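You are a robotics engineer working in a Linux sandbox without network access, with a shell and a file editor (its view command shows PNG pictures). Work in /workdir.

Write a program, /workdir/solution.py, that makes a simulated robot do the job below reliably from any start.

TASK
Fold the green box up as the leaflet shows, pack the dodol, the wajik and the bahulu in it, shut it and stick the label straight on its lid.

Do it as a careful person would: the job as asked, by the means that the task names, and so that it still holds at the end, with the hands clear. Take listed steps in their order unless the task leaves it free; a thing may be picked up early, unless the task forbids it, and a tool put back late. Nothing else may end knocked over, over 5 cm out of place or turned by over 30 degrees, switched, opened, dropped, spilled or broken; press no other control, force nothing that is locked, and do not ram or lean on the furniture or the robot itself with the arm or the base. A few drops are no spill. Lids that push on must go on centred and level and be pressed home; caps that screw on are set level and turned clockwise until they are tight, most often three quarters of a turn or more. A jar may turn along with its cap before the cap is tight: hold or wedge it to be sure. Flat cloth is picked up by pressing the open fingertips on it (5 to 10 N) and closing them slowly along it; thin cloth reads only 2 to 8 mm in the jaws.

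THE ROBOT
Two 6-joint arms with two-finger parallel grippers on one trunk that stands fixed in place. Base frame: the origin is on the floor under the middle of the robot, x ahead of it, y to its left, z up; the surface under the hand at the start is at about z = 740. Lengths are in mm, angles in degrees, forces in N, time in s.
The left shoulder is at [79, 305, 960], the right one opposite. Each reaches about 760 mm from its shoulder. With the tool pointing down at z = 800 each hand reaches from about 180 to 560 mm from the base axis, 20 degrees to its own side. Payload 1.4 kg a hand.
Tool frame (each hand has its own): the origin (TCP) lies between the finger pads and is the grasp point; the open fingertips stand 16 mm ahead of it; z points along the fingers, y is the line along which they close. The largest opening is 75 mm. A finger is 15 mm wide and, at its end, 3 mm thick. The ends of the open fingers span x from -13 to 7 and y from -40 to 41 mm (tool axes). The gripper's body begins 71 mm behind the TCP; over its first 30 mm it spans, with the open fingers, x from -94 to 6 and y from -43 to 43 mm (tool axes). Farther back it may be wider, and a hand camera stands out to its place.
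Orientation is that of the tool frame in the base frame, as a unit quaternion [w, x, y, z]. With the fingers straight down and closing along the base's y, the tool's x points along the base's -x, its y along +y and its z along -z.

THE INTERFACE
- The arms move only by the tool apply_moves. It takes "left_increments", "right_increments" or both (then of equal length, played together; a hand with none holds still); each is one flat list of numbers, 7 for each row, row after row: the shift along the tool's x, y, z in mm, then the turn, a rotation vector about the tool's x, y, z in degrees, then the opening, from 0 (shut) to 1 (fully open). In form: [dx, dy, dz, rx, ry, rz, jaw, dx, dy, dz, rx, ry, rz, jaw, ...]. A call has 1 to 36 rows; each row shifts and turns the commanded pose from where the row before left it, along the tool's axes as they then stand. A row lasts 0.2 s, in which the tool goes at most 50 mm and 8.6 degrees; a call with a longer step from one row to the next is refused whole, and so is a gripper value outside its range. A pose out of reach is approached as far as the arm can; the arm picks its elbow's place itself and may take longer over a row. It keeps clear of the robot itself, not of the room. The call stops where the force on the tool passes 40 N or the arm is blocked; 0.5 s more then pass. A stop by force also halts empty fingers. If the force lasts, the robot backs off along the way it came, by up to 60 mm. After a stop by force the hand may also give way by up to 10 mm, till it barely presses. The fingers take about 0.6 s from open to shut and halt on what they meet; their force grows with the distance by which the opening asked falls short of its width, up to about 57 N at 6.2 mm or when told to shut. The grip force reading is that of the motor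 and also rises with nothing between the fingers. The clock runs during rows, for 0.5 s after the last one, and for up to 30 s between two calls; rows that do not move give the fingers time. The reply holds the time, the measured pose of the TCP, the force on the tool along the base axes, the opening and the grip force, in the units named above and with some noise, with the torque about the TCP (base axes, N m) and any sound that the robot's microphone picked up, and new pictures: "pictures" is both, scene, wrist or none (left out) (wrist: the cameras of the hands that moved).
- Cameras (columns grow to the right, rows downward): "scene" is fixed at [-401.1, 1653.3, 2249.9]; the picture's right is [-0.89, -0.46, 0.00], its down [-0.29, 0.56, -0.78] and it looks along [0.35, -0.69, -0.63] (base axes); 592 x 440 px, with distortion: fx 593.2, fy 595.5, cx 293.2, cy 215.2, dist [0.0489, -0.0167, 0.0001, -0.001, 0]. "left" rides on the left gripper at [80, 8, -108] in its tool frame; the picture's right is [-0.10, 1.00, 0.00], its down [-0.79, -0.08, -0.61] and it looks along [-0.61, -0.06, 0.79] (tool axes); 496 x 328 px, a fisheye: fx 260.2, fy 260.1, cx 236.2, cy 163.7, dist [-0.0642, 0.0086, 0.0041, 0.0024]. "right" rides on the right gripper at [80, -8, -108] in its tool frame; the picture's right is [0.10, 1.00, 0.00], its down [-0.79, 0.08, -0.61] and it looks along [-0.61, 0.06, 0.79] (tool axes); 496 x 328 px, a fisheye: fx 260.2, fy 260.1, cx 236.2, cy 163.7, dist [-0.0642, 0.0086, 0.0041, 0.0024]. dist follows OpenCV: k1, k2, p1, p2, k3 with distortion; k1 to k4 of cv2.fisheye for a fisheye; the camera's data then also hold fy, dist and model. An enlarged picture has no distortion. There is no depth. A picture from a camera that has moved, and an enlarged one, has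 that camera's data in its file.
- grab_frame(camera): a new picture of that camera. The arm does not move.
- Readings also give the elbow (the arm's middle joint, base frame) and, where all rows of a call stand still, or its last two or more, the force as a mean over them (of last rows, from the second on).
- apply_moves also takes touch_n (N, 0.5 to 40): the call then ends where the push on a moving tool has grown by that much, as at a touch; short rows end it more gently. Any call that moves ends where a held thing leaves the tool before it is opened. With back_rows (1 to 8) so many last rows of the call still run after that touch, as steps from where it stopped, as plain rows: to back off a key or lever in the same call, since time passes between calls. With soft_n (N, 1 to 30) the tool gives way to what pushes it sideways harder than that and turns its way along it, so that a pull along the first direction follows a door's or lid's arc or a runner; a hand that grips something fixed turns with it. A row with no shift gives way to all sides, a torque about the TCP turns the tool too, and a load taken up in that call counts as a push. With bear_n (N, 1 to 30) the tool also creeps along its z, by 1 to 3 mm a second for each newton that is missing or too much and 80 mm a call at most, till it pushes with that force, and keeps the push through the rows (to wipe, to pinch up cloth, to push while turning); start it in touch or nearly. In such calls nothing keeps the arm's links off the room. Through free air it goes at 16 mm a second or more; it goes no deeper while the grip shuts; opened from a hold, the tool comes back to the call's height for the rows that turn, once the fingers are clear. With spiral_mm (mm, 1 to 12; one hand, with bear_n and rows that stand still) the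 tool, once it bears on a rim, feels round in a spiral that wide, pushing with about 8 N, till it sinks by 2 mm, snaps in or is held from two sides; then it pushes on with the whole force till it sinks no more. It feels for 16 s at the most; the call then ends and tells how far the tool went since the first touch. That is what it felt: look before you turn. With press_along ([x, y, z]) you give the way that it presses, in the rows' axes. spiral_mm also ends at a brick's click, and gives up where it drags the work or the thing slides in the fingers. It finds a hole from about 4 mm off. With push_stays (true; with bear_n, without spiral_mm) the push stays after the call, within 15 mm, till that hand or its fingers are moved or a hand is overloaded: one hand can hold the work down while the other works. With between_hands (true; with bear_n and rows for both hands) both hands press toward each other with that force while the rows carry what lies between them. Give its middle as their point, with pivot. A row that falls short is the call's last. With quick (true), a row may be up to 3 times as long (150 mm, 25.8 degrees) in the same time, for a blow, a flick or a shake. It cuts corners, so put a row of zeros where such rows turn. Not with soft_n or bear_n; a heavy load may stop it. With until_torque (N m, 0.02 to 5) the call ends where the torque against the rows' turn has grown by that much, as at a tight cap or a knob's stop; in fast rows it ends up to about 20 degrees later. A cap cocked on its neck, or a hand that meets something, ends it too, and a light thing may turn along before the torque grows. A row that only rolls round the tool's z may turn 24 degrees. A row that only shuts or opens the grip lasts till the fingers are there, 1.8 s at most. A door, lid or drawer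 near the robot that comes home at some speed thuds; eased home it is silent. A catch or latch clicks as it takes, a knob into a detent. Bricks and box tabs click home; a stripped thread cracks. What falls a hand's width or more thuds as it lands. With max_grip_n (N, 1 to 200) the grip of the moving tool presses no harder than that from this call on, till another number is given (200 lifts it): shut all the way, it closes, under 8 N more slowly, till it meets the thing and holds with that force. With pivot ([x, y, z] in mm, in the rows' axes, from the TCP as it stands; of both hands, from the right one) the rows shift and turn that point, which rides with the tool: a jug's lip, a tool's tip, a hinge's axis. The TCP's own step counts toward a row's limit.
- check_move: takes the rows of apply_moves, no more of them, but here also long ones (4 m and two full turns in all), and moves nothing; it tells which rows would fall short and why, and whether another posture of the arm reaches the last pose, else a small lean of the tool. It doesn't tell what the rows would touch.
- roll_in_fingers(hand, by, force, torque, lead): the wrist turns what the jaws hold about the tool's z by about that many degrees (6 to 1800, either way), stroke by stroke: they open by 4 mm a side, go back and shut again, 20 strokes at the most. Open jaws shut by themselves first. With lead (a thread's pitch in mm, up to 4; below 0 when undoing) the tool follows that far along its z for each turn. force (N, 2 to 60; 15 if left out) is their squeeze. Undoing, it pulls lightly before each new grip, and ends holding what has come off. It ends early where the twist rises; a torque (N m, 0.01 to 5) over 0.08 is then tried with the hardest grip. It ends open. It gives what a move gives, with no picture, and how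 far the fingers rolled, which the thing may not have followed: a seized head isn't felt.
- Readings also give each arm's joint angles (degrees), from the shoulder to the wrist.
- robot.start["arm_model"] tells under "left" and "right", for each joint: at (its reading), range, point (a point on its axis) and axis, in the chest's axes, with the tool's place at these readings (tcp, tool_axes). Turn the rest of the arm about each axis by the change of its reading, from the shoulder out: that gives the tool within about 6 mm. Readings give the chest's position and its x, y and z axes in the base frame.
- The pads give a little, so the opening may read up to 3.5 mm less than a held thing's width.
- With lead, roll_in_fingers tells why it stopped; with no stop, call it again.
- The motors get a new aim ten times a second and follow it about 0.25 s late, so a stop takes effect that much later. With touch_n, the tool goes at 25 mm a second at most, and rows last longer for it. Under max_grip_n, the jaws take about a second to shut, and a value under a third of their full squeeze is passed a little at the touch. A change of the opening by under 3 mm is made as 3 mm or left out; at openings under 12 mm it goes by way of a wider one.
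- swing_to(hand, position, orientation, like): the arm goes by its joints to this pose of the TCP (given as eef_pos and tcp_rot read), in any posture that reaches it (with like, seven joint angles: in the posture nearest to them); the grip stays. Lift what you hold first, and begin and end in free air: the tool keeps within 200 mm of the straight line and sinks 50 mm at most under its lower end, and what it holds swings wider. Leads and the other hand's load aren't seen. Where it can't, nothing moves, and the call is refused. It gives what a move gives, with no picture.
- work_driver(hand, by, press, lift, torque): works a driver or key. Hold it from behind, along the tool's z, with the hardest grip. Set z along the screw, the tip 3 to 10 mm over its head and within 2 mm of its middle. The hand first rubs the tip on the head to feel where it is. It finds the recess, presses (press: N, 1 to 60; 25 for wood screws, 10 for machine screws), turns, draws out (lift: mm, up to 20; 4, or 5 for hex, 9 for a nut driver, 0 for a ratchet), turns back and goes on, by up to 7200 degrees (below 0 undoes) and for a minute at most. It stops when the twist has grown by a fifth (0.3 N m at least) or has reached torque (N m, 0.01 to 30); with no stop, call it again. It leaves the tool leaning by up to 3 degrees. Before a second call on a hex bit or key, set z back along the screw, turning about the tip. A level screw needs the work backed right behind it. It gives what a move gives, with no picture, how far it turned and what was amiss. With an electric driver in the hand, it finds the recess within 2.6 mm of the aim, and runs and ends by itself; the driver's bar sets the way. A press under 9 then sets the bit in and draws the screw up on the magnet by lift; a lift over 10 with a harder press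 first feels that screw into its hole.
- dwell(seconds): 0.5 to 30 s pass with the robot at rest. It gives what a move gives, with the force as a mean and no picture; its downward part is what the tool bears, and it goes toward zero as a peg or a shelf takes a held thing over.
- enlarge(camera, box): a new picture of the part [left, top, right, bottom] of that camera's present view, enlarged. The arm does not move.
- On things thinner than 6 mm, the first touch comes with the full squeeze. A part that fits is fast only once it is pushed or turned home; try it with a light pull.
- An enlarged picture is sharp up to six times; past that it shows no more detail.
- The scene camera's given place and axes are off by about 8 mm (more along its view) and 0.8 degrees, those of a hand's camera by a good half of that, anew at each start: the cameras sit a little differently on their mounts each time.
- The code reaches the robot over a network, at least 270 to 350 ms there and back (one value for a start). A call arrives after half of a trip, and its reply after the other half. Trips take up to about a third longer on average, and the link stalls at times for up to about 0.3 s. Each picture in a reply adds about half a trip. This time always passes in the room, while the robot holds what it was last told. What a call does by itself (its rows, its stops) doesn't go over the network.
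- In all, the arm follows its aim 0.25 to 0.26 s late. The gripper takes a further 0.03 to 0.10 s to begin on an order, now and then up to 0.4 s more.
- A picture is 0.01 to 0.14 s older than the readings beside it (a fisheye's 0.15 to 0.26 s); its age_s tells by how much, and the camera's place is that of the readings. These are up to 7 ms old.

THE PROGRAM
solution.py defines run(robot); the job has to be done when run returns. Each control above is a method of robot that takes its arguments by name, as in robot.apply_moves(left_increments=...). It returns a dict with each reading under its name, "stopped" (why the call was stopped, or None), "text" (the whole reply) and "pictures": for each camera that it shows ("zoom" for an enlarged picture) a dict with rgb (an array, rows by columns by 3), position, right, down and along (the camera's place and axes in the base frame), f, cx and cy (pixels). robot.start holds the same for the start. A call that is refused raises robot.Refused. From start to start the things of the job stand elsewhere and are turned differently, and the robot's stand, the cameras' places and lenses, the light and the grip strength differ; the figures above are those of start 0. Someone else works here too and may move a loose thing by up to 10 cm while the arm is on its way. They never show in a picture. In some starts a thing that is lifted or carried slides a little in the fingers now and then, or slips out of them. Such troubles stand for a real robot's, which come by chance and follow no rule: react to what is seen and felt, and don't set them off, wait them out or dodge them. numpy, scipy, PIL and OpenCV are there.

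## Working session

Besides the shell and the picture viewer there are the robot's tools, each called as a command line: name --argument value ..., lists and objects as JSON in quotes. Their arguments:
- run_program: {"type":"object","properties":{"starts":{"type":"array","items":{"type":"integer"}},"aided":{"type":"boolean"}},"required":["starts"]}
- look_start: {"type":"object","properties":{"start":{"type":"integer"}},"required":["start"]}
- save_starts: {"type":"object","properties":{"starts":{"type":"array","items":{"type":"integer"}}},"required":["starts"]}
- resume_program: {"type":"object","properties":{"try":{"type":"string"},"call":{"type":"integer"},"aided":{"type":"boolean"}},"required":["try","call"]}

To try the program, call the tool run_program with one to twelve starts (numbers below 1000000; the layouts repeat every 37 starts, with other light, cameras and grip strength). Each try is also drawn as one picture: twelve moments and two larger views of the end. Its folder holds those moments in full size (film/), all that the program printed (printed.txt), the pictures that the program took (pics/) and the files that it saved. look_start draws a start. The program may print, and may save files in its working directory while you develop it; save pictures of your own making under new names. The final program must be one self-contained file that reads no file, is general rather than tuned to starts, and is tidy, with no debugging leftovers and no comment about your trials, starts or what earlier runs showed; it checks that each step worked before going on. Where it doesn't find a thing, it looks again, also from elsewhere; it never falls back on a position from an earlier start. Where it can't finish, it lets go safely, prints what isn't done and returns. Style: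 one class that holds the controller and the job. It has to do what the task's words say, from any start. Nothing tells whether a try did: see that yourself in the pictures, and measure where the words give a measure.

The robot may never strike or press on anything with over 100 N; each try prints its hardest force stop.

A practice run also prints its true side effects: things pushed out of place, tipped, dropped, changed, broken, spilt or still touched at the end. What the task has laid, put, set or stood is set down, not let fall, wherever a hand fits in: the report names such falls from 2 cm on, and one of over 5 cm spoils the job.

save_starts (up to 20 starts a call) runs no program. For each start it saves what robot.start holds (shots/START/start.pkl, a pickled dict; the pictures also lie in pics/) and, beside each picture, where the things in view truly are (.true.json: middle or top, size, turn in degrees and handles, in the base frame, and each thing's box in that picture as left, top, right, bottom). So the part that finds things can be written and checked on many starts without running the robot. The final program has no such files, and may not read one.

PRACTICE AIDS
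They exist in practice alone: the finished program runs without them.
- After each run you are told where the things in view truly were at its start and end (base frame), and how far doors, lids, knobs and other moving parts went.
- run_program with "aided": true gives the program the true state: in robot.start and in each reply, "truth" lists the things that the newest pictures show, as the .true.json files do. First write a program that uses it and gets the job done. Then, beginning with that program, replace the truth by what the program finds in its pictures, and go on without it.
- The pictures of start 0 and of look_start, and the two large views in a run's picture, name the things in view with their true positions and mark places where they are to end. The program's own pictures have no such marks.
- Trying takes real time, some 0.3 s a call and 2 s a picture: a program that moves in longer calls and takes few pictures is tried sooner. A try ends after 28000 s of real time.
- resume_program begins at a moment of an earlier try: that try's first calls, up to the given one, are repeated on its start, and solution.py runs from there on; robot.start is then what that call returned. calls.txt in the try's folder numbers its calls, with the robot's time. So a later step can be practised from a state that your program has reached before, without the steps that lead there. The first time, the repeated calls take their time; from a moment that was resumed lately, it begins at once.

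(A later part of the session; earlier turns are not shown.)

```bash
cd /workdir && ./sh.sh runs/024_start8 "fw|lfe" 260 | sed -n '/=== fold front 92/,/=== slide by front/p' | grep -v "^steps"
```

```text
=== fold front 92 by left cost -33 along [ 0. 0. -10.] box [ 388.5 -41.4 -102.7] 
 look left [133] hits 263 0.94 misfit 4 place [ 387.4 -41.7 -102.5] lt=12(0)~9.9 li=35(52)~12.0 rt=16(0)~8.6 ri=32(51)~9.5 0.1s
[134] pinch x1.00 | l tip[-42. -59.2 20.3] err[ 2.4 -4.8 -15.6] F[-1. -1.6 1.2] w2.3 B370,-39,742,-102,0 fw=89.5 
[135] over x1.00 | l tip[-40.6 -59.6 19.4] err[ 1.4 -1. -0.8] F[-3.2 -1. 6.9] w2.3 B370,-40,741,-102,0 fw=91.4 
[136] back x1.00 | l tip[-40.1 -62.5 19.6] err[ 1.9 -0.7 -0.4] F[2. 3. 7.8] w2.3 B370,-40,742,-102,0 fw=80.7 
[137] leave x1.00 | l tip[-41.4 -69.8 74.8] err[0.7 0.5 0.4] F[-0.1 0.8 -0.2] w34.3 B387,-43,742,-103,0 fw=48.0 
 look left [138] hits 295 0.93 misfit 3 place [ 397.7 -48.7 -103.5] NEW front=48(48)~0.5 lt=12(0)~9.9 li=35(52)~12.0 rt=16(0)~7.9 ri=32(51)~8.8 0.2s
=== push front by left cost -58 along [ 3.3 3.3 -8.8] box [ 397.7 -48.7 -103.5] 
 look left [140] hits 252 0.82 misfit 1 place [ 398.3 -48.6 -103.4] lt=12(0)~9.9 li=35(52)~12.0 rt=14(0)~5.7 ri=31(51)~6.7 0.1s
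[143] first x1.00 | l tip[-39.4 -2.3 74.3] err[ 5.6 43.3 25.8] F[-0.7 -2.1 0.5] w0.0 | r tip[80.6 34.9 2.7] err[ 0.6 -5.1 -0.3] F[ 2.9 3.3 26.1] w69.8 B387,-43,742,-103,0 fw=53.0 
[144] second x0.70 | l tip[-46.6 -4. 48.9] err[-1.4 23.9 7.4] F[-0.3 -1.2 0.3] w0.0 | r tip[80.9 34.9 2.6] err[ 0.9 -5.1 -0.4] F[ 0.4 4.1 25.9] w69.8 B387,-43,742,-103,0 fw=52.8 
[145] third x0.70 | l tip[-51.5 -7.7 19.5] err[-6.3 6.6 -8.7] F[-0.3 -1.7 0.9] w0.0 | r tip[79.5 36.5 3.6] err[-0.5 -3.5 0.6] F[ 0.7 1.5 24.2] w69.8 B387,-43,742,-103,0 fw=52.8 
[148] leave x0.70 | l tip[-45.1 -71.1 114.5] err[-0.1 0.1 1.3] F[-0.5 -0.3 -1. ] w0.0 | r tip[79.2 36.6 3.5] err[-0.8 -3.4 0.5] F[ 1.6 1. 26.6] w69.8 B387,-43,742,-103,0 fw=52.8 
 look left [150] hits 252 0.96 misfit 1 place [ 398.2 -49.3 -103.5] NEW front=52(53)~0.6 lt=12(0)~9.9 li=35(52)~12.0 rt=13(0)~5.7 ri=32(51)~6.8 0.2s
=== push front by left cost -58 along [ 1.7 1.7 -9.7] box [ 398.2 -49.3 -103.5] 
 look left [153] hits 313 0.96 misfit 0 place [ 397.8 -49.5 -103.5] lt=12(0)~9.9 li=35(52)~12.0 rt=12(0)~5.5 ri=33(51)~6.8 0.1s
[156] first x1.00 | l tip[-36.5 -1.8 71.8] err[ 8.3 45.2 23. ] F[ 0.2 0.9 -0.5] w0.0 | r tip[78.4 20.5 3.8] err[-1.6 -3.6 2.3] F[ 0.6 4.5 28.6] w70.0 B387,-43,741,-103,0 fw=53.8 
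[157] second x0.70 | l tip[-44. -3.1 47.2] err[ 0.7 25.8 5.3] F[-0.3 -1.8 0. ] w0.0 | r tip[77. 22. 4.7] err[-3. -2.1 3.2] F[ 1.6 1.9 28.2] w70.0 B387,-43,741,-103,0 fw=53.6 
[158] third x0.70 | l tip[-46.5 -5. 18.8] err[-1.7 9.9 -9.4] F[-0.2 -0.7 0.3] w0.0 | r tip[77. 21.9 4.7] err[-3. -2.2 3.3] F[ 1. 1. 28.5] w70.0 B387,-43,741,-103,0 fw=53.6 
[161] leave x0.70 | l tip[-45.7 -73.6 113.2] err[-1. 1.4 0.4] F[ 0.7 0.1 -1.2] w0.0 | r tip[77.1 21.7 4.7] err[-2.9 -2.4 3.2] F[ 0.2 1.7 28.7] w70.0 B387,-43,741,-103,0 fw=53.6 
 look left [163] hits 267 0.95 misfit 0 place [ 396.2 -50.5 -103.7] NEW front=53(54)~0.5 lt=12(0)~9.9 li=35(52)~12.0 rt=11(0)~5.4 ri=32(51)~6.7 0.2s
=== push front by right cost -46 along [ -0. -0. -10.] box [ 396.2 -50.5 -103.7] 
 look right [166] hits 249 0.91 misfit 9 place [ 396.5 -48.6 -103.7] lt=13(0)~6.3 li=37(52)~8.5 rt=11(0)~8.1 ri=32(51)~9.5 0.1s
[169] first x1.00 | r tip[ 39.4 -19.3 53.8] err[-2.9 27.7 5.4] F[ 0.4 -2.7 1.6] w0.0 | l tip[-46.8 14.2 5.3] err[ 0.6 -3.8 3.5] F[-2. 2.3 24.8] w0.0 B387,-43,741,-103,0 fw=124.9 
[170] second x0.70 | r tip[39.4 -7.2 46.9] err[-2.9 21.9 5.2] F[ 1.5 -2.5 3.9] w0.0 | l tip[-46.5 14.4 4.9] err[ 0.9 -3.6 3.2] F[-1.8 -0.1 25.8] w0.0 B387,-43,741,-103,0 fw=135.6 lfe=-1.8 
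[171] third x0.70 | r tip[39. -1. 39.9] err[-3.2 14. 11.8] F[ 2.1 -5.1 10.5] w0.0 | l tip[-46.2 14.5 4.9] err[ 1.2 -3.5 3.2] F[-1.7 0.1 26.5] w0.0 B387,-43,741,-103,0 fw=143.3 lfe=-16.5 
 STOPPED right hand out of reach, approached as far as the arm can row 12 (row 12: the arm would meet the other arm; short by 9.0 mm and 0.0 degrees)
SNAG the arm stopped: right hand out of reach, approached as far as the arm canrow 12 (row 12: the arm would meet the other arm; short by 9.0 mm and 0.0 degrees)
 look right [179] hits 177 0.75 misfit 4 place [ 399. -31.3 -104.7] NEW front=75(74)~0.7 lfe=1(-14)~1.1 lt=13(0)~8.5 li=38(52)~10.7 rfe=-0(-14)~1.0 rt=11(0)~8.1 ri=32(51)~9.5 0.4s
 INSPECT True {'left front ear': (1, -14), 'right front ear': (0, -14)}
 look right [180] hits 233 0.92 misfit 1 place [ 398.8 -30.5 -104.6] NEW 0.1s
=== push front by right cost -60 along [-2.4 -0. -9.7] box [ 398.8 -30.5 -104.6] 
 look right [182] hits 173 0.91 misfit 3 place [ 398.8 -29.1 -104.7] 0.1s
 STOPPED stopped in row 6 (left hand): the arm was blocked (hand on something outside); the commanded pose is now the measured one
SNAG the arm stopped: stopped in row 6 (left hand): the arm was blocked (hand on something outside); the commanded pose is now the measured one
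 look right [189] hits 221 0.95 misfit 0 place [ 418.1 41.2 -107. ] NEW front=75(75)~0.7 0.6s
=== push front by left cost -62 along [ -0. 0. -10.] box [ 418.1 41.2 -107. ] 
 look left [192] hits 178 0.95 misfit 5 place [ 418.7 43. -106.8] 0.1s
[195] first x1.00 | l tip[-47.6 -12.6 38.8] err[-1.2 23.4 -6.6] F[ 0.3 -4.9 1.4] w0.0 | r tip[115. 32.4 2.5] err[-0. -7.6 -0.5] F[ 0. 3.4 28.4] w69.8 B406,47,742,-106,0 fw=140.7 lfe=-15.4 
[196] second x0.70 | l tip[-47.7 -9.4 36.1] err[-1.3 14.2 -1.8] F[-0.2 -6.6 4.4] w0.0 | r tip[114.9 32.5 2.5] err[-0.1 -7.5 -0.5] F[ 1.1 1.9 27. ] w69.8 B406,47,741,-106,0 fw=144.4 lfe=-22.5 
[197] third x0.70 | l tip[-47.7 -5.9 32.1] err[-1.3 8.1 5. ] F[-0. -5.8 12.1] w0.0 | r tip[114.9 32.4 2.5] err[-0.1 -7.6 -0.5] F[-0.5 0.5 29. ] w69.8 B406,47,741,-106,0 fw=149.3 lfe=-35.4 
[200] leave x0.70 | l tip[-46. -73.9 105.2] err[ 0.3 0.8 -7.4] F[-0.5 -0.5 -1.4] w0.0 | r tip[114. 32.9 3.3] err[-1. -7.1 0.3] F[ 1.4 0.3 28.4] w69.8 B406,47,742,-106,0 fw=95.1 lfe=-40.1 
 look left [202] hits 201 0.99 misfit 0 place [ 418.2 42.5 -107.1] NEW front=95(95)~0.6 lfe=-14(-40)~2.5 rfe=-13(-40)~2.5 0.2s
 INSPECT True {'left front ear': (-14, -40), 'right front ear': (-13, -40)}
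 look left [203] hits 205 0.98 misfit 0 place [ 418.1 42.6 -107.1] NEW 0.1s
=== slide by front by left cost -33 along [ 0. 0. -10.] box [ 418.1 42.6 -107.1] to [ 378.1 37.3 -171.1]
```

```bash
cd /workdir && ./sh.sh runs/024_start9 "tf|l|llw|bw" 230 | sed -n '/=== lever tuck by right t=236/,/=== slide by tuck by right t=572/p' | grep -v "^steps\|^SNAG" | cut -c1-175
```

```text
(no output)
```

```bash
cd /workdir && cat > blk.py <<'E'
import sys,re
# blk.py run 'title regex' 'keep regex' [max]
t=open(sys.argv[1]+'/out.txt').read(); n=0
for b in re.split(r'(?m)^(?==== )',t)[1:]:
    if not re.search(sys.argv[2],b.split('\n')[0]): continue
    n+=1
    if len(sys.argv)>4 and n>int(sys.argv[4]): break
    for l in b.split('\n'):
        if l.startswith(('steps','SNAG')) or not l.strip(): continue
        if 'look' in l and not ('NEW' in l or 'NONE' in l): continue
        if 'look' in l: l=re.sub(r' (lt|rt|li|ri)=\S+','',l); l=re.sub(r'hits.*place','',l)
        else: l=re.sub(r' (?!t=)([a-z]+)=[-0-9.]+',lambda m:m[0] if re.fullmatch(sys.argv[3],m[1]) else '',l)
        l=re.sub(r'(?<=\d)\.\d?(?=[ \]])','',l) if '|' in l or 'look' in l or '===' in l else l
        print(' '.join(l.replace('the commanded pose is now the measured one','').replace('[ ','[').split())[:200])
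E
python3 blk.py runs/024_start22 push 'llw|rlw|l'; python3 blk.py runs/024_start8 'push tuck|fold left wing' 'tf|l|llw';  python3 blk.py runs/024_start9 'push|fold (tuck|left wing)|lever left wing' 'fw|tf|l|llw|bw'
```

```text
=== push left wing by left t=435 cost -56 along [2 0 -9] box [183 -146 -98]
[203] first x1.00 t=455 | l tip[-72 178 45] err[12 -2 3 ] F[-2 -2 0] w0 | r tip[113 42 4 ] err[-1 -3 3] F[4 1 24] w69 B190,-144,735,-97,9 llw=121 l=-2 rlw=20.4
[204] second x0.70 t=456 | l tip[-58 177 34] err[6 -2 -2] F[-3 -1 1] w0 | r tip[113 41 4 ] err[-1 -3 3] F[3 2 25] w69 B190,-144,736,-97,9 llw=143 l=-2 rlw=20.4
[205] third x0.70 t=457 | l tip[-50 178 15] err[1 -2 -7] F[-2 -2 1] w0 | r tip[113 42 4 ] err[-1 -3 3] F[3 2 25] w69 B190,-144,737,-97,7 llw=168 l=-2 rlw=20.4
[208] leave x0.70 t=477 | l tip[-105 178 105 ] err[1 -2 -1] F[0 -1 -1 ] w0 | r tip[113 41 3] err[-1 -4 3] F[3 0 21] w69 B191,-144,731,-97,15 llw=102 l=-2 rlw=20.4
look left [211] [182 -145 -99] NEW lw=100(102)~12 rw=26(20)~2 0.4s
=== push right wing by right t=531 cost -54 along [ 0 0 -10] box [193 -121 -90]
[240] first x1.00 t=548 | r tip[61 182 47] err[-18 0 4 ] F[1 -2 1] w0 | l tip[-116 37 3] err[-1 -2 0] F[-2 -1 27] w0 B200,-119,741,-89,0 rlw=123.7
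[241] second x0.70 t=549 | r tip[49 182 37] err[-15 0 0] F[0 -2 2] w0 | l tip[-116 37 3] err[-1 -2 0] F[-0 0 28] w0 B200,-119,741,-89,0 rlw=140.1
[242] third x0.70 t=550 | r tip[40 181 24] err[-12 0 -0] F[1 -0 0] w0 | l tip[-116 37 3] err[-1 -2 0] F[-1 1 28 ] w0 B200,-119,741,-89,0 llw=101 rlw=156.9
[245] leave x0.70 t=570 | r tip[105 179 107] err[-3 -1 0] F[-0 0 -1 ] w0 | l tip[-116 38 3] err[-1 -1 0] F[-1 -0 28] w0 B200,-119,742,-89,0 llw=101 rlw=84.5
look right [247] [194 -122 -90] NEW rw=84(84)~0 0.4s
=== fold left wing 152 by right t=640 cost -29 along [ 0 -0 -10] box [370 55 -169]
STOPPED stopped in row 14 (right hand): the held thing left the tool;
look right [259] [354 59 -172] NEW lw=51(36)~2 0.2s
INSPECT True {'left wing': (51, 36)}
look right [260] [353 59 -173] NEW 0.1s
=== fold left wing 152 by right t=661 cost -16 along [0 2 -9] box [353 59 -173]
[263] pinch x1.00 t=671 | r tip[-83 185 5] err[ 3 -3 -21] F[-2 0 2] w2 B338,63,742,-173,0 llw=88 tf=25.1
[264] over x1.00 t=675 | r tip[-83 173 12 ] err[-5 -11 9] F[0 2 29] w18 B326,69,742,-169,0 llw=126 tf=25.0
[266] back x1.00 t=693 | r tip[-85 174 6] err[-2 -11 0] F[3 0 7] w2 B333,73,742,-171,0 llw=91 tf=25.0
[267] leave x1.00 t=695 | r tip[-81 184 58] err[1 -2 -2] F[0 0 -0] w33 B334,72,742,-172,0 llw=77 tf=25.0
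look right [269] [346 66 -172] NEW lw=100(77)~12 0.2s
=== fold left wing 152 by right t=701 cost -16 along [0 2 -9] box [345 66 -172]
[274] pinch x1.00 t=708 | r tip[-85 187 26] err[1 0 -2] F[-0 0 -0] w2 B334,71,742,-172,0 llw=89 tf=25.0
[275] over x1.00 t=711 | r tip[-62 187 12] err[0 -0 -0] F[-1 0 7] w2 B334,72,742,-172,0 llw=152 tf=25.0
[277] back x1.00 t=729 | r tip[-85 188 26] err[0 1 -0] F[3 2 7] w2 B334,72,742,-172,0 llw=89 tf=25.0
[278] leave x1.00 t=732 | r tip[-85 186 79] err[0 -0 -1] F[0 -1 -0] w34 B334,72,742,-172,0 llw=89 tf=25.0
look right [280] [347 68 -173] NEW lw=89(90)~1 0.3s
=== push tuck by right t=763 cost -74 along [-0 0 -10] box [344 98 -172 ]
[299] first x1.00 t=780 | r tip[48 188 46] err[ 1 -25 2] F[1 2 3] w0 | l tip[-10 -18 3] err[4 -0 0] F[1 -4 30] w69 B332,105,741,-171,0 llw=89 tf=129.2
[300] second x0.70 t=781 | r tip[47 176 36] err[ 1 -21 -0] F[2 2 1] w0 | l tip[-11 -18 4 ] err[3 -0 1 ] F[2 -1 31] w69 B332,105,741,-171,0 llw=89 tf=143.2
[301] third x0.70 t=782 | r tip[47 167 21 ] err[ 1 -18 -3] F[0 1 3] w0 | l tip[-11 -17 4] err[3 0 1] F[0 -1 31] w69 B332,105,741,-171,0 llw=89 tf=161.1
[304] leave x0.70 t=802 | r tip[49 241 107] err[2 -2 0] F[0 -0 -0] w0 | l tip[-11 -18 3] err[3 -0 0] F[3 -1 31] w69 B332,105,741,-171,0 tf=78.9
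look right [306] [346 99 -171] NEW tuck=78(79)~0 0.5s
=== fold tuck 152 by right t=280 cost -30 along [ 0 0 -10] box [251 12 -102 ]
[124] pinch x1.00 t=293 | r tip[53 218 9 ] err[ 6 -2 -21] F[-1 2 0] w0 B214,33,743,-102,1 l=-1 tf=5.7
[125] over x1.00 t=296 | r tip[55 213 4] err[1 0 -0] F[0 1 6] w0 B214,33,743,-102,1 l=-1 tf=1.2
[127] back x1.00 t=314 | r tip[57 216 4] err[3 -1 -4] F[-0 -1 8] w0 B214,33,743,-102,1 l=-1 tf=1.2
[128] leave x1.00 t=317 | r tip[56 217 63] err[2 -0 -0] F[0 -1 -0] w33 B228,28,742,-101,0 tf=14.6
look right [131] [235 19 -102] NEW tuck=12(15)~2 0.2s
=== fold tuck 152 by right t=342 cost -30 along [ 0 0 -10 ] box [234 22 -103]
STOPPED stopped in row 18 (right hand): the held thing left the tool;
look right [148] [220 30 -103] NEW tuck=26(36)~8 0.2s
=== fold tuck 152 by left t=361 cost -27 along [ 0 0 -10 ] box [220 30 -103]
STOPPED stopped in row 10 (left hand): the held thing left the tool;
look left [159] [219 31 -102] NEW tuck=40(36)~6 0.2s
=== fold tuck 152 by left t=387 cost -24 along [ 0 0 -10] box [219 32 -102]
[164] pinch x1.00 t=395 | l tip[-54 218 8] err[-7 -3 -21] F[0 3 -0] w2 B210,39,742,-99,0 llw=0 l=1 tf=86.6
STOPPED stopped in row 10 (left hand): the arm was blocked;
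look left [170] [211 28 -96] NEW lid=0(10)~0 tuck=81(78)~0 0.4s
INSPECT True {'lid': (0, 10)}
look left [171] [211 30 -96] NEW 0.1s
=== lever left wing by right t=427 cost -33 along [ 0 0 -10 ] box [259 14 -133 ]
[181] near x1.00 t=434 | r tip[-109 178 10] err[2 -1 0] F[2 -0 2 ] w74 B252,22,742,-131,0 llw=0 l=7 tf=77.5
[184] press x1.00 t=439 | r tip[-115 178 2] err[-5 -1 1] F[-2 -0 18] w65 B254,20,753,-130,5 llw=0 l=5 tf=77.3
STOPPED stopped in row 12 (right hand): the arm was blocked (hand on something outside);
look right [189] [257 9 -133] NEW lw=15(16)~1 0.2s
=== fold left wing 152 by right t=453 cost -30 along [0 -1 -9] box [257 9 -133]
STOPPED stopped in row 30 (right hand): the held thing left the tool;
look right [197] [261 -9 -136] NEW lw=45(43)~1 0.5s
=== fold left wing 152 by right t=472 cost -22 along [0 -1 -9] box [261 -9 -136]
[200] pinch x1.00 t=481 | r tip[-73 172 9] err[13 -0 -25 ] F[-2 0 0] w2 B248,-13,752,-135,4 bw=-1 llw=86 l=6 tf=76.8
STOPPED stopped in row 11 (right hand): the force on the tool passed its limit at 40 N (the readings are from after the stop);
look right [205] NONE 1.2s
look right [207] [249 -45 -143] NEW lid=6(9)~0 lw=70(74)~2 0.4s
=== fold left wing 152 by left t=494 cost -15 along [0 5 -8] box [249 -45 -143]
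[211] pinch x1.00 t=508 | l tip[-88 183 35] err[-1 -1 -2] F[-0 2 -1 ] w2 B246,-38,742,-141,0 bw=-0 llw=90 l=7 tf=76.8
[212] over x1.00 t=511 | l tip[-68 185 20 ] err[-4 0 -1] F[-2 -0 8] w2 B246,-38,742,-141,0 bw=-0 llw=152 l=4 tf=71.1
[214] back x1.00 t=529 | l tip[-91 184 31] err[-2 1 -4] F[-0 0 6] w2 B246,-38,742,-141,0 bw=-1 llw=90 l=4 tf=70.9
[215] leave x1.00 t=532 | l tip[-88 178 87 ] err[0 0 -3] F[-0 1 -0] w34 B246,-38,742,-141,0 bw=-1 llw=90 l=6 tf=70.9
look left [217] [250 -43 -143] NEW tuck=75(71)~1 lw=92(90)~0 0.2s
=== fold tuck 152 by right t=534 cost -25 along [-2 1 -9] box [250 -43 -143]
[221] pinch x1.00 t=547 | r tip[ 1 219 40 ] err[6 0 -4 ] F[-1 0 0] w2 B244,-40,742,-140,0 bw=-1 llw=90 l=6 tf=90.6
[222] over x1.00 t=550 | r tip[12 201 12] err[11 2 -11] F[-2 5 4] w2 B244,-45,743,-142,1 bw=-2 llw=90 l=2 tf=157.2
[224] back x1.00 t=568 | r tip[11 222 31] err[10 2 -8] F[1 1 3] w2 B244,-44,748,-142,2 bw=-2 llw=90 l=3 tf=97.9
[225] leave x1.00 t=570 | r tip[ 5 213 90] err[4 -0 -4] F[0 -0 -1] w34 B244,-45,742,-142,0 bw=-1 llw=90 l=6 tf=94.5
look right [227] [248 -50 -143] NEW tuck=94(94)~0 0.2s
=== push front by left t=743 cost -66 along [-0 6 -7] box [337 -57 -153]
[312] first x1.00 t=765 | l tip[-50 -19 73] err[-5 29 25] F[-0 -0 0] w0 | r tip[19 24 2] err[4 0 1 ] F[1 3 24] w69 B333,-46,741,-152,0 fw=45 l=9.7
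[313] second x0.70 t=766 | l tip[-46 -14 46] err[-2 14 5] F[1 -0 0 ] w0 | r tip[18 24 3 ] err[3 0 1] F[1 2 25] w69 B333,-46,741,-152,0 fw=45 l=9.7
[314] third x0.70 t=768 | l tip[-46 -19 12] err[-1 -4 -13] F[0 -0 0] w0 | r tip[18 24 2] err[3 0 0] F[2 1 27 ] w69 B333,-46,741,-152,0 fw=45 l=9.7
[317] leave x0.70 t=797 | l tip[-45 -74 112] err[-0 -2 0] F[-0 0 -0] w0 | r tip[20 24 2] err[5 0 1 ] F[1 1 26] w69 B333,-46,741,-152,0 fw=45 l=9.7
look left [319] [338 -54 -153] NEW front=45(46)~0 tuck=90(93)~2 0.4s
```

```bash
cd /workdir && cat > vw.py <<'E'
"""helpers for offline work on logged views"""
import pickle,glob,re,sys,time
exec(''.join(open(f).read() for f in sorted(glob.glob('/workdir/src/[0-8]*.py'))))
np.set_printoptions(precision=1,suppress=True,linewidth=200)
TN=lambda n:'green box '+{'front':'front wall','back':'back wall','tuck':'tuck flap'}.get(n,n.replace('inner','inner wall').replace('outer','outer wall').replace('top','wall top').replace('wing','lid wing'))
def load(run):
    L=pickle.load(open(run+'/log.pkl','rb')); p=Packer(SimpleNamespace(start=L['start'])); return p,L['views']
def setup(p,v,final=None):
    for h in HANDS: p.arms[h].learnt=(final or v['learnt'])[h]
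    p.reply=v['reply']; view=p.prepare(v['h'],v['camera']); view.q=v['q']; view.arms=v['arms']
    p.angles=dict(v['angles']); p.unsure=dict(v['unsure']); p.box_places=list(v['box']); return view
def true_angles(p,v): return {n:v['truth'].get(TN(n),{}).get('now',0.) for n in list(p.panels)[1:]}
def draw(p,view,eye,angles,k=2):
    im=cv2.resize(view.camera['rgb'],None,fx=k,fy=k,interpolation=cv2.INTER_CUBIC)
    if eye is not None:
        e=p.find_edges(view,eye,angles,2); px=project(view.camera,carry(inv(eye),e.points))
        for u,s,o in zip(px,e.strength,e.off): cv2.circle(im,tuple(((u+.5)*k).astype(int)),1,(255,255,0) if s>.14 and abs(o)<1.3 else (255,0,0),-1)
    return im
def save(name,ims,cols):
    ims=ims+[0*ims[0]]*(-len(ims)%cols); cv2.imwrite(f'/workdir/v/{name}.png',np.vstack([np.hstack(ims[i:i+cols]) for i in range(0,len(ims),cols)])[...,::-1])
E
python3 - <<'E'
exec(open('/workdir/vw.py').read())
ims=[]
for run,ns in (('024_start8',(202,269,306,150)),('024_start9',(205,227,319,131)),('024_start22',(211,))):
    p,V=load('runs/'+run)
    for n in ns:
        v=next(v for v in V if v['n']==n); ims.append(v['camera']['rgb'])
save('a',ims,3)
E
```

```text
(no output)
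```

View /workdir/v/a.png

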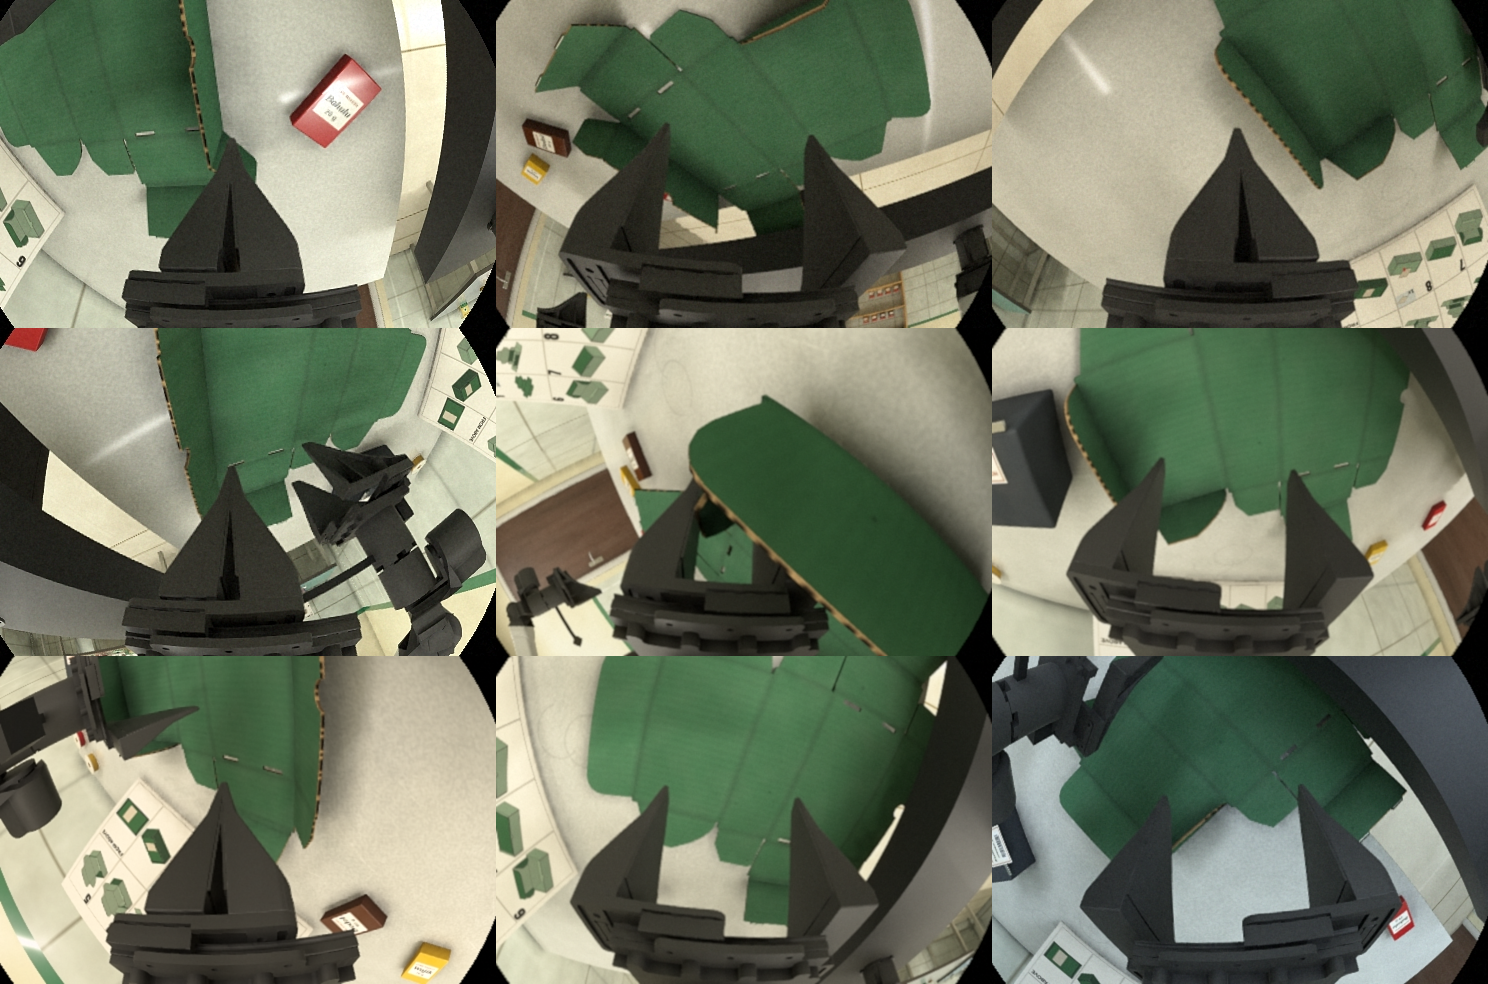

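```bash
cd /workdir && ls && wc -l src/*.py ex/*.py sim/*.py
```

```text
an1.py
an10.py
an11.py
an12.py
an2.py
an3.py
an4.py
an5.py
an6.py
an7.py
an8.py
an9.py
an9.txt
blk.py
cal9.pkl
ck.sh
diag.py
dry.py
e1.py
e10.py
e11.py
e2.py
e3.py
e4.py
e5.py
e6.py
e7.py
e8.py
e9.py
ex
lay.py
lib0.py
lib1.py
maps.py
maps2.py
mk.sh
mont.py
pics
runs
sh.sh
shots
sim
sm.sh
solution.py
src
start0
t1.py
t2.py
t3.py
t4.py
t5.py
v
vis0.py
vw.py
   147 src/00_head.py
    95 src/01_const.py
   224 src/10_arm.py
   144 src/15_room.py
   420 src/20_vision.py
   269 src/30_plan.py
   376 src/40_fold.py
     4 src/99_run.py
    58 ex/dev.py
   130 ex/x1.py
    53 ex/x2.py
    18 ex/x3.py
     8 sim/film.py
    24 sim/go.py
    22 sim/par.py
   188 sim/sim.py
  2180 total
```

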